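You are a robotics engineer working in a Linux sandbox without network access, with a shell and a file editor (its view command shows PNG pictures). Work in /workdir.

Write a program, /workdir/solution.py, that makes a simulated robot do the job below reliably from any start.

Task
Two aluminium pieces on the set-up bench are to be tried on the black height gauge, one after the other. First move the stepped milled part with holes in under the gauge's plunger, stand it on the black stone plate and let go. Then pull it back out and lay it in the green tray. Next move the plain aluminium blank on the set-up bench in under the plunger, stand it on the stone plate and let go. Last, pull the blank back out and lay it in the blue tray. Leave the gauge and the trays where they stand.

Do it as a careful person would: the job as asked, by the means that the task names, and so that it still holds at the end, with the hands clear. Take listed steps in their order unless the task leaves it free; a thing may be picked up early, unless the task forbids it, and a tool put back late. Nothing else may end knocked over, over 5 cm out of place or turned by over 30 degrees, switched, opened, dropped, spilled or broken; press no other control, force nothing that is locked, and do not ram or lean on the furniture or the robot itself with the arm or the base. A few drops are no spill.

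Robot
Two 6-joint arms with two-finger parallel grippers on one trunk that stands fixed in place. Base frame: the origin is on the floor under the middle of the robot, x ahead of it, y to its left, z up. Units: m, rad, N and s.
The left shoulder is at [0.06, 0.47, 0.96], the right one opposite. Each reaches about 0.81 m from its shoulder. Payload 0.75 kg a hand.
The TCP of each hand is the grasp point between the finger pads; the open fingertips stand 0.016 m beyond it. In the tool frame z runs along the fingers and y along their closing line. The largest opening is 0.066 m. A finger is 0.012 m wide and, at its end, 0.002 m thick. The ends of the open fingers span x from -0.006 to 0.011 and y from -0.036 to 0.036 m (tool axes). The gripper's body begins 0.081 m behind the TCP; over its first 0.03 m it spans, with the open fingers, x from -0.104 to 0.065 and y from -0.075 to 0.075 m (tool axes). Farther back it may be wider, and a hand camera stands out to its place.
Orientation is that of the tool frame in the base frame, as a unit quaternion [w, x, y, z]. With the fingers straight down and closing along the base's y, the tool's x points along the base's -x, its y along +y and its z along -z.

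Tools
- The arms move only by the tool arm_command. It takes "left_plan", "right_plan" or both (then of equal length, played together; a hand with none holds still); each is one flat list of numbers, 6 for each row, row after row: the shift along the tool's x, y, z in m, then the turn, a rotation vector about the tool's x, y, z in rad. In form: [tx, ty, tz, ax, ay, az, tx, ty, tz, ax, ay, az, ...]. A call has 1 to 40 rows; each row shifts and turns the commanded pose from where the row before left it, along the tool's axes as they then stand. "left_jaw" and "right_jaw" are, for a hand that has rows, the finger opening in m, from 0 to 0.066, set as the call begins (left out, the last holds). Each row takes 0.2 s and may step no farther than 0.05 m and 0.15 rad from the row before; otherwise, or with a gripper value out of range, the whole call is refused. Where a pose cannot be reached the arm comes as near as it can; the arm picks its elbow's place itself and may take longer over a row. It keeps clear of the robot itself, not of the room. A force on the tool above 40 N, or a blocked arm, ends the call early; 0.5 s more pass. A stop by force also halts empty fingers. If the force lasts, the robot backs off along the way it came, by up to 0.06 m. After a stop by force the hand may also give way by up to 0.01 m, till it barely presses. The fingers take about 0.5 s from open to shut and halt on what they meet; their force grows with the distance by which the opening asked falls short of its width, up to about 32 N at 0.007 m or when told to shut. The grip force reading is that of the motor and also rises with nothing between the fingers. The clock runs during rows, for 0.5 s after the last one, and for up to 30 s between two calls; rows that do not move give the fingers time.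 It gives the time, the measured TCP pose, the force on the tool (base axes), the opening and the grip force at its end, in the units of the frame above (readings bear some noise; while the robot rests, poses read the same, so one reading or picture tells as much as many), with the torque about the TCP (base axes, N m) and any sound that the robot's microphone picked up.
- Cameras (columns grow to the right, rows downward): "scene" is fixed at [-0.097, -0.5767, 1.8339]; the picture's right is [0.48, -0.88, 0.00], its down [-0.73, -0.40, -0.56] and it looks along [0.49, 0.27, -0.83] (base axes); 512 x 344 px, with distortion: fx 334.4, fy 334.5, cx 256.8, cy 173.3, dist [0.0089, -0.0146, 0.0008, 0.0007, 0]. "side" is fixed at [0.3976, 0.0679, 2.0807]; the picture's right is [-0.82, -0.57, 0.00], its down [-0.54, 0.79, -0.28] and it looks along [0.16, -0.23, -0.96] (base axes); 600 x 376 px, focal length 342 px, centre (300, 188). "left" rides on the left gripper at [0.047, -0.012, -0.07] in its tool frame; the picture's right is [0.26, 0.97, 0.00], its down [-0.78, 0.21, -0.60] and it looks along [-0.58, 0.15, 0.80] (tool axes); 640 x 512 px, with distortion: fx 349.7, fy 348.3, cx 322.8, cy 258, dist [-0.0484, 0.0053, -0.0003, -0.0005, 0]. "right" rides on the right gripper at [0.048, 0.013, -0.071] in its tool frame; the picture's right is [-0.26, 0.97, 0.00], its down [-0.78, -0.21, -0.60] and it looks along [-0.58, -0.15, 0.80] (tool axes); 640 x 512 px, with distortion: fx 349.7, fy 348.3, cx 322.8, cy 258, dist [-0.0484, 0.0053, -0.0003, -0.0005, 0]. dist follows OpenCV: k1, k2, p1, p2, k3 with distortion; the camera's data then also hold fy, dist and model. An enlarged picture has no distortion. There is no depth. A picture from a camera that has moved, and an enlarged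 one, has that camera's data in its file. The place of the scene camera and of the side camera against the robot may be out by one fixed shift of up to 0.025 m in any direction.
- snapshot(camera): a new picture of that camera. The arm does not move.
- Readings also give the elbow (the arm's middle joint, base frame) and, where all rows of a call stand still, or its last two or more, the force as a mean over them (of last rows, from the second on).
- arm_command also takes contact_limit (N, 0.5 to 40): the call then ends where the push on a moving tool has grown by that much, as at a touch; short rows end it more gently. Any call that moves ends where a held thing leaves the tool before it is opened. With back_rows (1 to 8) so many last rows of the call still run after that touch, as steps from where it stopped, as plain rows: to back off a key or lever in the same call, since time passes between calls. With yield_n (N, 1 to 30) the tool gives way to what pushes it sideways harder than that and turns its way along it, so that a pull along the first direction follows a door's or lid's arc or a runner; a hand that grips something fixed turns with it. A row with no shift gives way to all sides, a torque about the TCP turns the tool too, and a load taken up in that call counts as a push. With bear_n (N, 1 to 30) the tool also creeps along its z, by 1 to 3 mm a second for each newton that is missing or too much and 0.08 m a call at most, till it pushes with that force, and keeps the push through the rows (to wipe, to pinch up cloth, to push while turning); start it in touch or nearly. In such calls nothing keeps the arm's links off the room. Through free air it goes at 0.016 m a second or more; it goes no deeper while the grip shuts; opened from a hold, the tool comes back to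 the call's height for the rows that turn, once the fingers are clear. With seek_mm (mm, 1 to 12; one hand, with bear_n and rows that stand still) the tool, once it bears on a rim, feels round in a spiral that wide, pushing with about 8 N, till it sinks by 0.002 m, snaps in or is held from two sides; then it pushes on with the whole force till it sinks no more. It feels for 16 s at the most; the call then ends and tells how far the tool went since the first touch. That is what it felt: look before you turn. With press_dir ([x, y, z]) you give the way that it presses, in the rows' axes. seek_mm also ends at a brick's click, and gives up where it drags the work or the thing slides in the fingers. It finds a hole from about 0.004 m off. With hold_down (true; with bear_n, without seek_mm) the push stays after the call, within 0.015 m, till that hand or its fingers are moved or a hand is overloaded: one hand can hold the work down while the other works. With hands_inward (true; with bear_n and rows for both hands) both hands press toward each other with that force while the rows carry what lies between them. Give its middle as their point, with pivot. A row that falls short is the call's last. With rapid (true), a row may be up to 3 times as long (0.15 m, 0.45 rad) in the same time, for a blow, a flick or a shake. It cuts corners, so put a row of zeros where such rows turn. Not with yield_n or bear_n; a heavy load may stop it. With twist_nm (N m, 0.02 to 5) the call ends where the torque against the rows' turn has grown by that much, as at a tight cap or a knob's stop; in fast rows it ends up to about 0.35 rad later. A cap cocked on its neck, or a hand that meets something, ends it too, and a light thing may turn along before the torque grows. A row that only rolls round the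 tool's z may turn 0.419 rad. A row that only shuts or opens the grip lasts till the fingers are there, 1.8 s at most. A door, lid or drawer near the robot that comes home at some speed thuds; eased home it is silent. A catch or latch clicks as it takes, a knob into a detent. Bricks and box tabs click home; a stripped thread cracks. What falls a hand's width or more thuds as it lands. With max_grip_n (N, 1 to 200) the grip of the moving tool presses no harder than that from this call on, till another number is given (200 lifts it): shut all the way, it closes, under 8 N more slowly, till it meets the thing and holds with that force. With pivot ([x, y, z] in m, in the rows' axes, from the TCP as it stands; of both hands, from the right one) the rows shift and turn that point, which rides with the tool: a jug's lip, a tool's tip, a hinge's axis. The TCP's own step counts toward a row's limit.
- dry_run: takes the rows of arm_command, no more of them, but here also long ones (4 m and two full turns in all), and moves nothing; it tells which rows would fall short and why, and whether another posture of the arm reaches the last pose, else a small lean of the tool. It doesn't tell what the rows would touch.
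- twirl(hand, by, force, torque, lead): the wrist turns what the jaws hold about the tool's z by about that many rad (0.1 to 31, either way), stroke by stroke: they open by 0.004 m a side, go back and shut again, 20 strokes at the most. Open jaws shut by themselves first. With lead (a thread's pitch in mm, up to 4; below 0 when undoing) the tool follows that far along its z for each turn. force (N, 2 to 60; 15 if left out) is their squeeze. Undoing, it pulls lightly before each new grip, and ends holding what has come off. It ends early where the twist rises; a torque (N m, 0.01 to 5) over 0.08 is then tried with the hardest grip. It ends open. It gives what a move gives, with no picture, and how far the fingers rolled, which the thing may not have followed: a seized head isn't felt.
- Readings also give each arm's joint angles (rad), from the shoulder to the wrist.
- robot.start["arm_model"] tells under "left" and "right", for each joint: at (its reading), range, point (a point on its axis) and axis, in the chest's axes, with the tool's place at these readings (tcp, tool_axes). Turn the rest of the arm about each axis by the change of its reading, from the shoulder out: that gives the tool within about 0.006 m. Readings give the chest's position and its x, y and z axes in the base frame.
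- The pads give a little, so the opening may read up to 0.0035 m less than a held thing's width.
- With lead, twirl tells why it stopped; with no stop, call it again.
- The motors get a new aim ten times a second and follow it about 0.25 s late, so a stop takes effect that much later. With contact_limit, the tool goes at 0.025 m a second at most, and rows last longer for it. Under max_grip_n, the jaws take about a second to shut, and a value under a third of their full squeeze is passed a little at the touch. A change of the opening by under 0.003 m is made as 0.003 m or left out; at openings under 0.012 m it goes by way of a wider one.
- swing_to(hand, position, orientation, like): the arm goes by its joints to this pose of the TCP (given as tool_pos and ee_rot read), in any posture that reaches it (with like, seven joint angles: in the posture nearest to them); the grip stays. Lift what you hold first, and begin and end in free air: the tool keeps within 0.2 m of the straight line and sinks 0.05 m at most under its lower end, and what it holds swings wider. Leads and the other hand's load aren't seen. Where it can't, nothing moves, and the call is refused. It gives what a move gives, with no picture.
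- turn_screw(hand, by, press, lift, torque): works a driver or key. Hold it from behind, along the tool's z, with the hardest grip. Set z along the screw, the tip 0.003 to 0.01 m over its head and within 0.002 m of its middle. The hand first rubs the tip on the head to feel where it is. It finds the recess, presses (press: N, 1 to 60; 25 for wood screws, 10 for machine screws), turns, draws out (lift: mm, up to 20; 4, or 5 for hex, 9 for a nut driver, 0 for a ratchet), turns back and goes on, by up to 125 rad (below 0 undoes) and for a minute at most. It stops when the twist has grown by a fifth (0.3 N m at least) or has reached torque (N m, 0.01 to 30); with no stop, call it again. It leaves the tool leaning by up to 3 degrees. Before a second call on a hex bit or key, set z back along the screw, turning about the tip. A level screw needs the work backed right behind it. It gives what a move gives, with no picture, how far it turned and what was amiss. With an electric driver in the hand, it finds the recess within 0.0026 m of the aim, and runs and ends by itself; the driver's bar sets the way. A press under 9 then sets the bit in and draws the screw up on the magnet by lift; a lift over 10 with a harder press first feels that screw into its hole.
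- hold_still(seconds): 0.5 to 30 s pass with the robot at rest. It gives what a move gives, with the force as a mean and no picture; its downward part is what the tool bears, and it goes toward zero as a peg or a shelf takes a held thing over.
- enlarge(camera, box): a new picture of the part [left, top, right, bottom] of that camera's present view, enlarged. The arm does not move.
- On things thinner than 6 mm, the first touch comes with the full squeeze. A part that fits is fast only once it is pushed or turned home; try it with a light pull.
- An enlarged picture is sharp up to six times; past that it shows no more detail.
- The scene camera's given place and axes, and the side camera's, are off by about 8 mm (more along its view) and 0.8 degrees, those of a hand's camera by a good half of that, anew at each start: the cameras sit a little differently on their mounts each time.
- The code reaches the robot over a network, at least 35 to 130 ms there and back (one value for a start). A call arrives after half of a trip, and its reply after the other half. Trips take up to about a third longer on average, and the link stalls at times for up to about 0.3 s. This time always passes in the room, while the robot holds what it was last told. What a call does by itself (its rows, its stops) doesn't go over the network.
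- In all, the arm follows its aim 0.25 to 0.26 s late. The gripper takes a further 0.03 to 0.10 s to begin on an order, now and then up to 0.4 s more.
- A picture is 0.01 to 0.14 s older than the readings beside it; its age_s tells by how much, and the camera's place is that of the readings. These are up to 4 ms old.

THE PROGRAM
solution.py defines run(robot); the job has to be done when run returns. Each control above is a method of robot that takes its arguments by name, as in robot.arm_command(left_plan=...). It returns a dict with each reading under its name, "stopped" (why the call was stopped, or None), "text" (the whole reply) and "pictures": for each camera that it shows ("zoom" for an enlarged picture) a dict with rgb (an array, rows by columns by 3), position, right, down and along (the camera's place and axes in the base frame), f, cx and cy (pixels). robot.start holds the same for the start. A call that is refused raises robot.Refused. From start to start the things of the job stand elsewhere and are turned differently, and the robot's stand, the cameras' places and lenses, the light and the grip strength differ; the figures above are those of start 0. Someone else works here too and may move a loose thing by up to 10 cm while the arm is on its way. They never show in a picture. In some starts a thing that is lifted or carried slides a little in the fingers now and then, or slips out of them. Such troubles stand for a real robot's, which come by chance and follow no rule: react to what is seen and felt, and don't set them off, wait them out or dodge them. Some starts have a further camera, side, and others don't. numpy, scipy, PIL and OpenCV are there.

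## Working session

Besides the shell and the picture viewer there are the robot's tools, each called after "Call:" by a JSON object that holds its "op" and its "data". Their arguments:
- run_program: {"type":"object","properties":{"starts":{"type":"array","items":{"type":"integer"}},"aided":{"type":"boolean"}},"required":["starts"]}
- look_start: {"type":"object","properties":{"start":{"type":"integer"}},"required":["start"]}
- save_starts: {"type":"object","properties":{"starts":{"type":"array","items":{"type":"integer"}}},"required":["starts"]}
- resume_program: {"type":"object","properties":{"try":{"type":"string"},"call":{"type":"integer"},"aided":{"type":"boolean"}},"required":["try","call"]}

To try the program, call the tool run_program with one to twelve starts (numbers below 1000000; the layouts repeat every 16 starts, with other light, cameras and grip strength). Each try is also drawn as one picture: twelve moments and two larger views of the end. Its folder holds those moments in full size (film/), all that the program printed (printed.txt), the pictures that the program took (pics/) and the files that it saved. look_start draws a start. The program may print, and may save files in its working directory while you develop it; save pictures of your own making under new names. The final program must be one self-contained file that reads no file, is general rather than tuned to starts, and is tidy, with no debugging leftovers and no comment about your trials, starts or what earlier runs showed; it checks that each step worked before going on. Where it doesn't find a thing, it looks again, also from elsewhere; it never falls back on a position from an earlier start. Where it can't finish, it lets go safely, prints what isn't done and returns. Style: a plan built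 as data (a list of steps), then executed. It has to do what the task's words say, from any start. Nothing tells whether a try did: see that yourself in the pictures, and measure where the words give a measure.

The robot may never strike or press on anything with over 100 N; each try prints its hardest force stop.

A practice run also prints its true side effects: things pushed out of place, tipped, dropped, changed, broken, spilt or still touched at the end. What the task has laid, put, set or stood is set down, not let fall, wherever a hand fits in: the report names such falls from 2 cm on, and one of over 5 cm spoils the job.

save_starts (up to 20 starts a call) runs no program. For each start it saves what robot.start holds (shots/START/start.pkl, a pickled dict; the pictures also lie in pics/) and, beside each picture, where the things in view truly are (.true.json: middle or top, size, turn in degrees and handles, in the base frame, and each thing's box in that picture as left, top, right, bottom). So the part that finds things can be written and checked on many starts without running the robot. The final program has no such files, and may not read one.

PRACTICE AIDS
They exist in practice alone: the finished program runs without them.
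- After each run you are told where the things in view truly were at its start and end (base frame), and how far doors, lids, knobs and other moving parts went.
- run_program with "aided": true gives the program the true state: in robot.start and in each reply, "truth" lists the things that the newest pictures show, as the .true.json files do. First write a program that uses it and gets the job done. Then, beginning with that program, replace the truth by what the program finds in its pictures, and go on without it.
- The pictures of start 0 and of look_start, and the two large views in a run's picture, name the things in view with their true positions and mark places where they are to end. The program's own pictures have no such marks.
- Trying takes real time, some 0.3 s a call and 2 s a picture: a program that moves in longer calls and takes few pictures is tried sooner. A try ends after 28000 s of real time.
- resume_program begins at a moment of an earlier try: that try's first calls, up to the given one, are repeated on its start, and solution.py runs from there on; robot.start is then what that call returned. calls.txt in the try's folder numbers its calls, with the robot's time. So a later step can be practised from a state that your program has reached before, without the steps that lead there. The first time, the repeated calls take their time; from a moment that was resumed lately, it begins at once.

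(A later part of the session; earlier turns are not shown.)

View /workdir/v/s199.png

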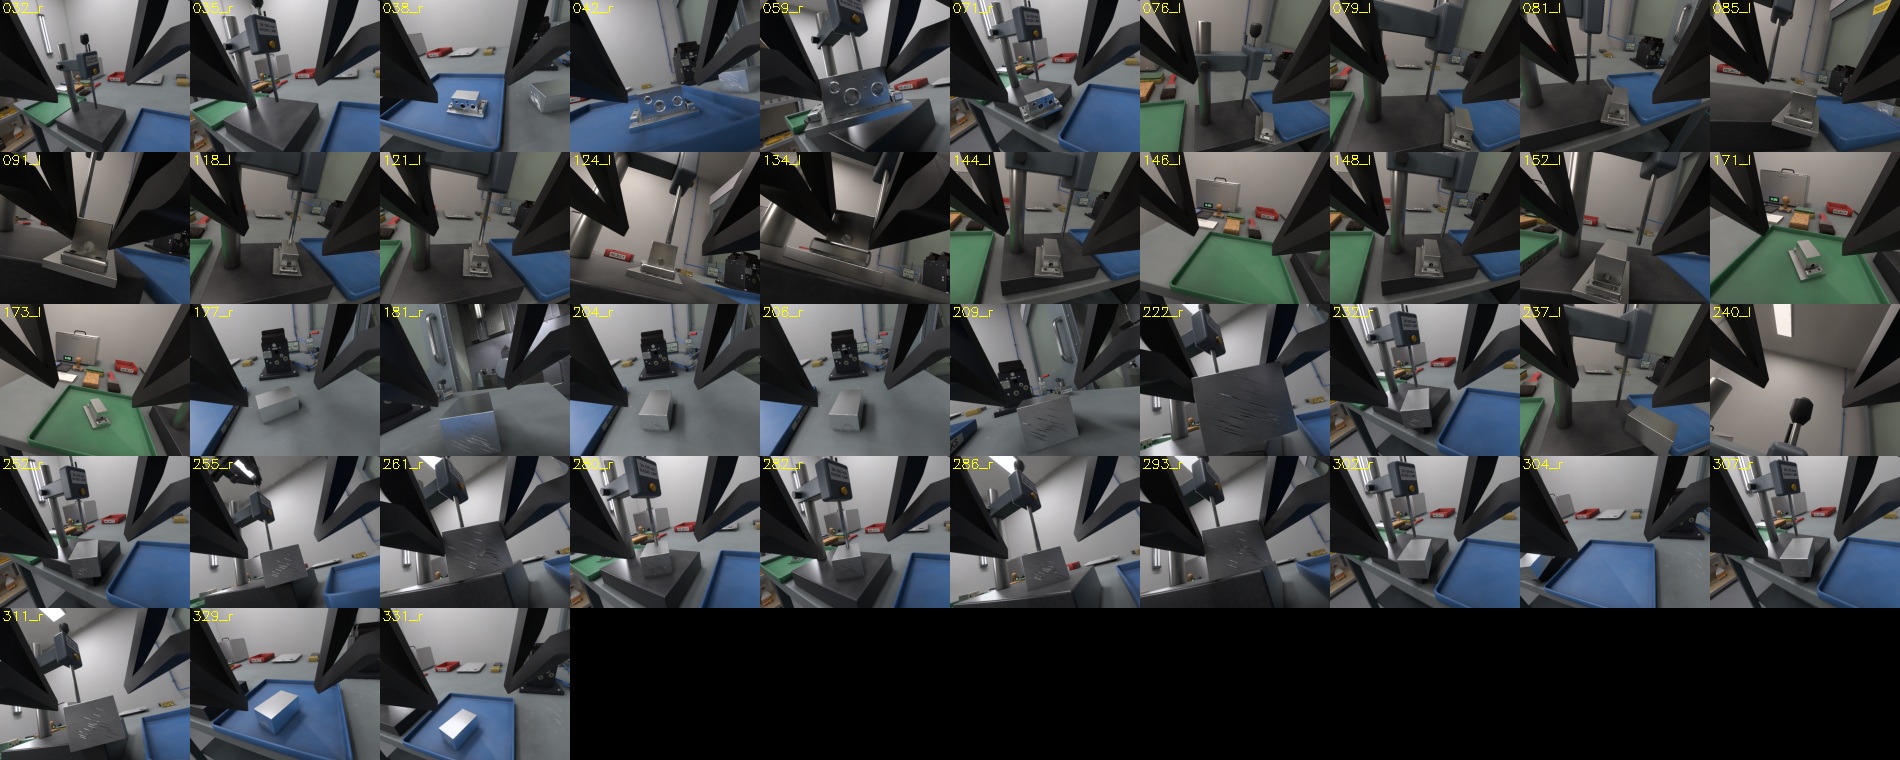

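```bash
cd /workdir && cmp solution.py runs/060_start207/solution.py && cmp solution.py old3/final_v8.py && echo "same file as tested"; for r in 038 042 045 048 053 057 060; do echo "== $r: tries $(ls -d runs/${r}_start* | wc -l), not done: $(grep -l 'Not done' runs/${r}_start*/printed.txt | tr '\n' ' ')"; grep -h Setback runs/${r}_start*/printed.txt | sed 's/row [0-9]*/row N/' | cut -c1-110 | sort | uniq -c | sort -rn | head -4; done; echo; grep -n -i -E "open\(|pickle|truth|imwrite|np\.load|start [0-9]|trial|debug|TODO|earlier run" solution.py | head; grep -n "^import\|^from" solution.py; grep -n "print(" solution.py; sed -n 1,25p solution.py
```

```text
same file as tested
== 038: tries 12, not done: runs/038_start101/printed.txt runs/038_start105/printed.txt 
      4 Setback: the milled part is out of reach
      3 Setback: the right arm was held up: stopped in row N (right hand): the force on the tool passed its limit at 4
      1 Setback: the right arm was held up: stopped in row N (right hand): the held thing left the tool; the commanded
      1 Setback: the milled part had to be stood before the plunger again
== 042: tries 12, not done: runs/042_start118/printed.txt 
      3 Setback: the right arm was held up: stopped in row N (right hand): the held thing left the tool; the commanded
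      2 Setback: the left arm was held up: stopped in row N (left hand): the held thing left the tool; the commanded p
      1 Setback: the left arm was held up: stopped in row N (left hand): the force on the tool passed its limit at 40 
== 045: tries 12, not done: runs/045_start137/printed.txt 
      7 Setback: the milled part lies where no hand can carry it from
      3 Setback: the right arm was held up: stopped in row N (right hand): the held thing left the tool; the commanded
== 048: tries 12, not done: 
      3 Setback: the right arm was held up: stopped in row N (right hand): the held thing left the tool; the commanded
      2 Setback: the left arm was held up: stopped in row N (left hand): the held thing left the tool; the commanded p
== 053: tries 12, not done: 
      2 Setback: the right arm was held up: stopped in row N (right hand): the held thing left the tool; the commanded
      1 Setback: the left arm was held up: stopped in row N (left hand): the held thing left the tool; the commanded p
== 057: tries 12, not done: 
      2 Setback: the right arm was held up: stopped in row N (right hand): the held thing left the tool; the commanded
      2 Setback: the left arm was held up: stopped in row N (left hand): the held thing left the tool; the commanded p
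== 060: tries 12, not done: 
      4 Setback: there is no free way for the milled part
      1 Setback: the left arm was held up: stopped in row N (left hand): the held thing left the tool; the commanded p

13:from collections import namedtuple
14:from contextlib import contextmanager, suppress
16:import cv2
17:import numpy as np
18:from scipy.linalg import block_diag
19:from scipy.spatial import ConvexHull
20:from scipy.spatial.transform import Rotation
2152:        print("Setback:", setback)
2162:            print("Done:", step.words)
2166:            print("Not done:", "; ".join(left.words for left in PLAN[number:-1]))
"""Try two aluminium pieces on the height gauge, one after the other, and lay each in its tray.

The things are found by fitting their shapes to the edges in the pictures, and the same fits show where the hands
truly are. The plunger hangs lower than the pieces are tall, so each piece is first stood on the stone plate beside
it, and then slid in while the left hand holds the plunger up. Where that hand cannot reach, the piece is tipped so
that it raises the plunger by itself.

A piece is looked at before each grip and after it. One that has been moved is taken from where it is; if no grip
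reaches it there, it is first drawn nearer or pushed round. One that slips out is looked for and stood upright again.

PLAN, at the end, lists the steps. run() carries them out, and tries a step again until a look shows it to be done.
"""
from collections import namedtuple
from contextlib import contextmanager, suppress

import cv2
import numpy as np
from scipy.linalg import block_diag
from scipy.spatial import ConvexHull
from scipy.spatial.transform import Rotation

# --------------------------------------------------------------------------
# Frames: 4 x 4 matrices, singly or in stacks
# --------------------------------------------------------------------------
```

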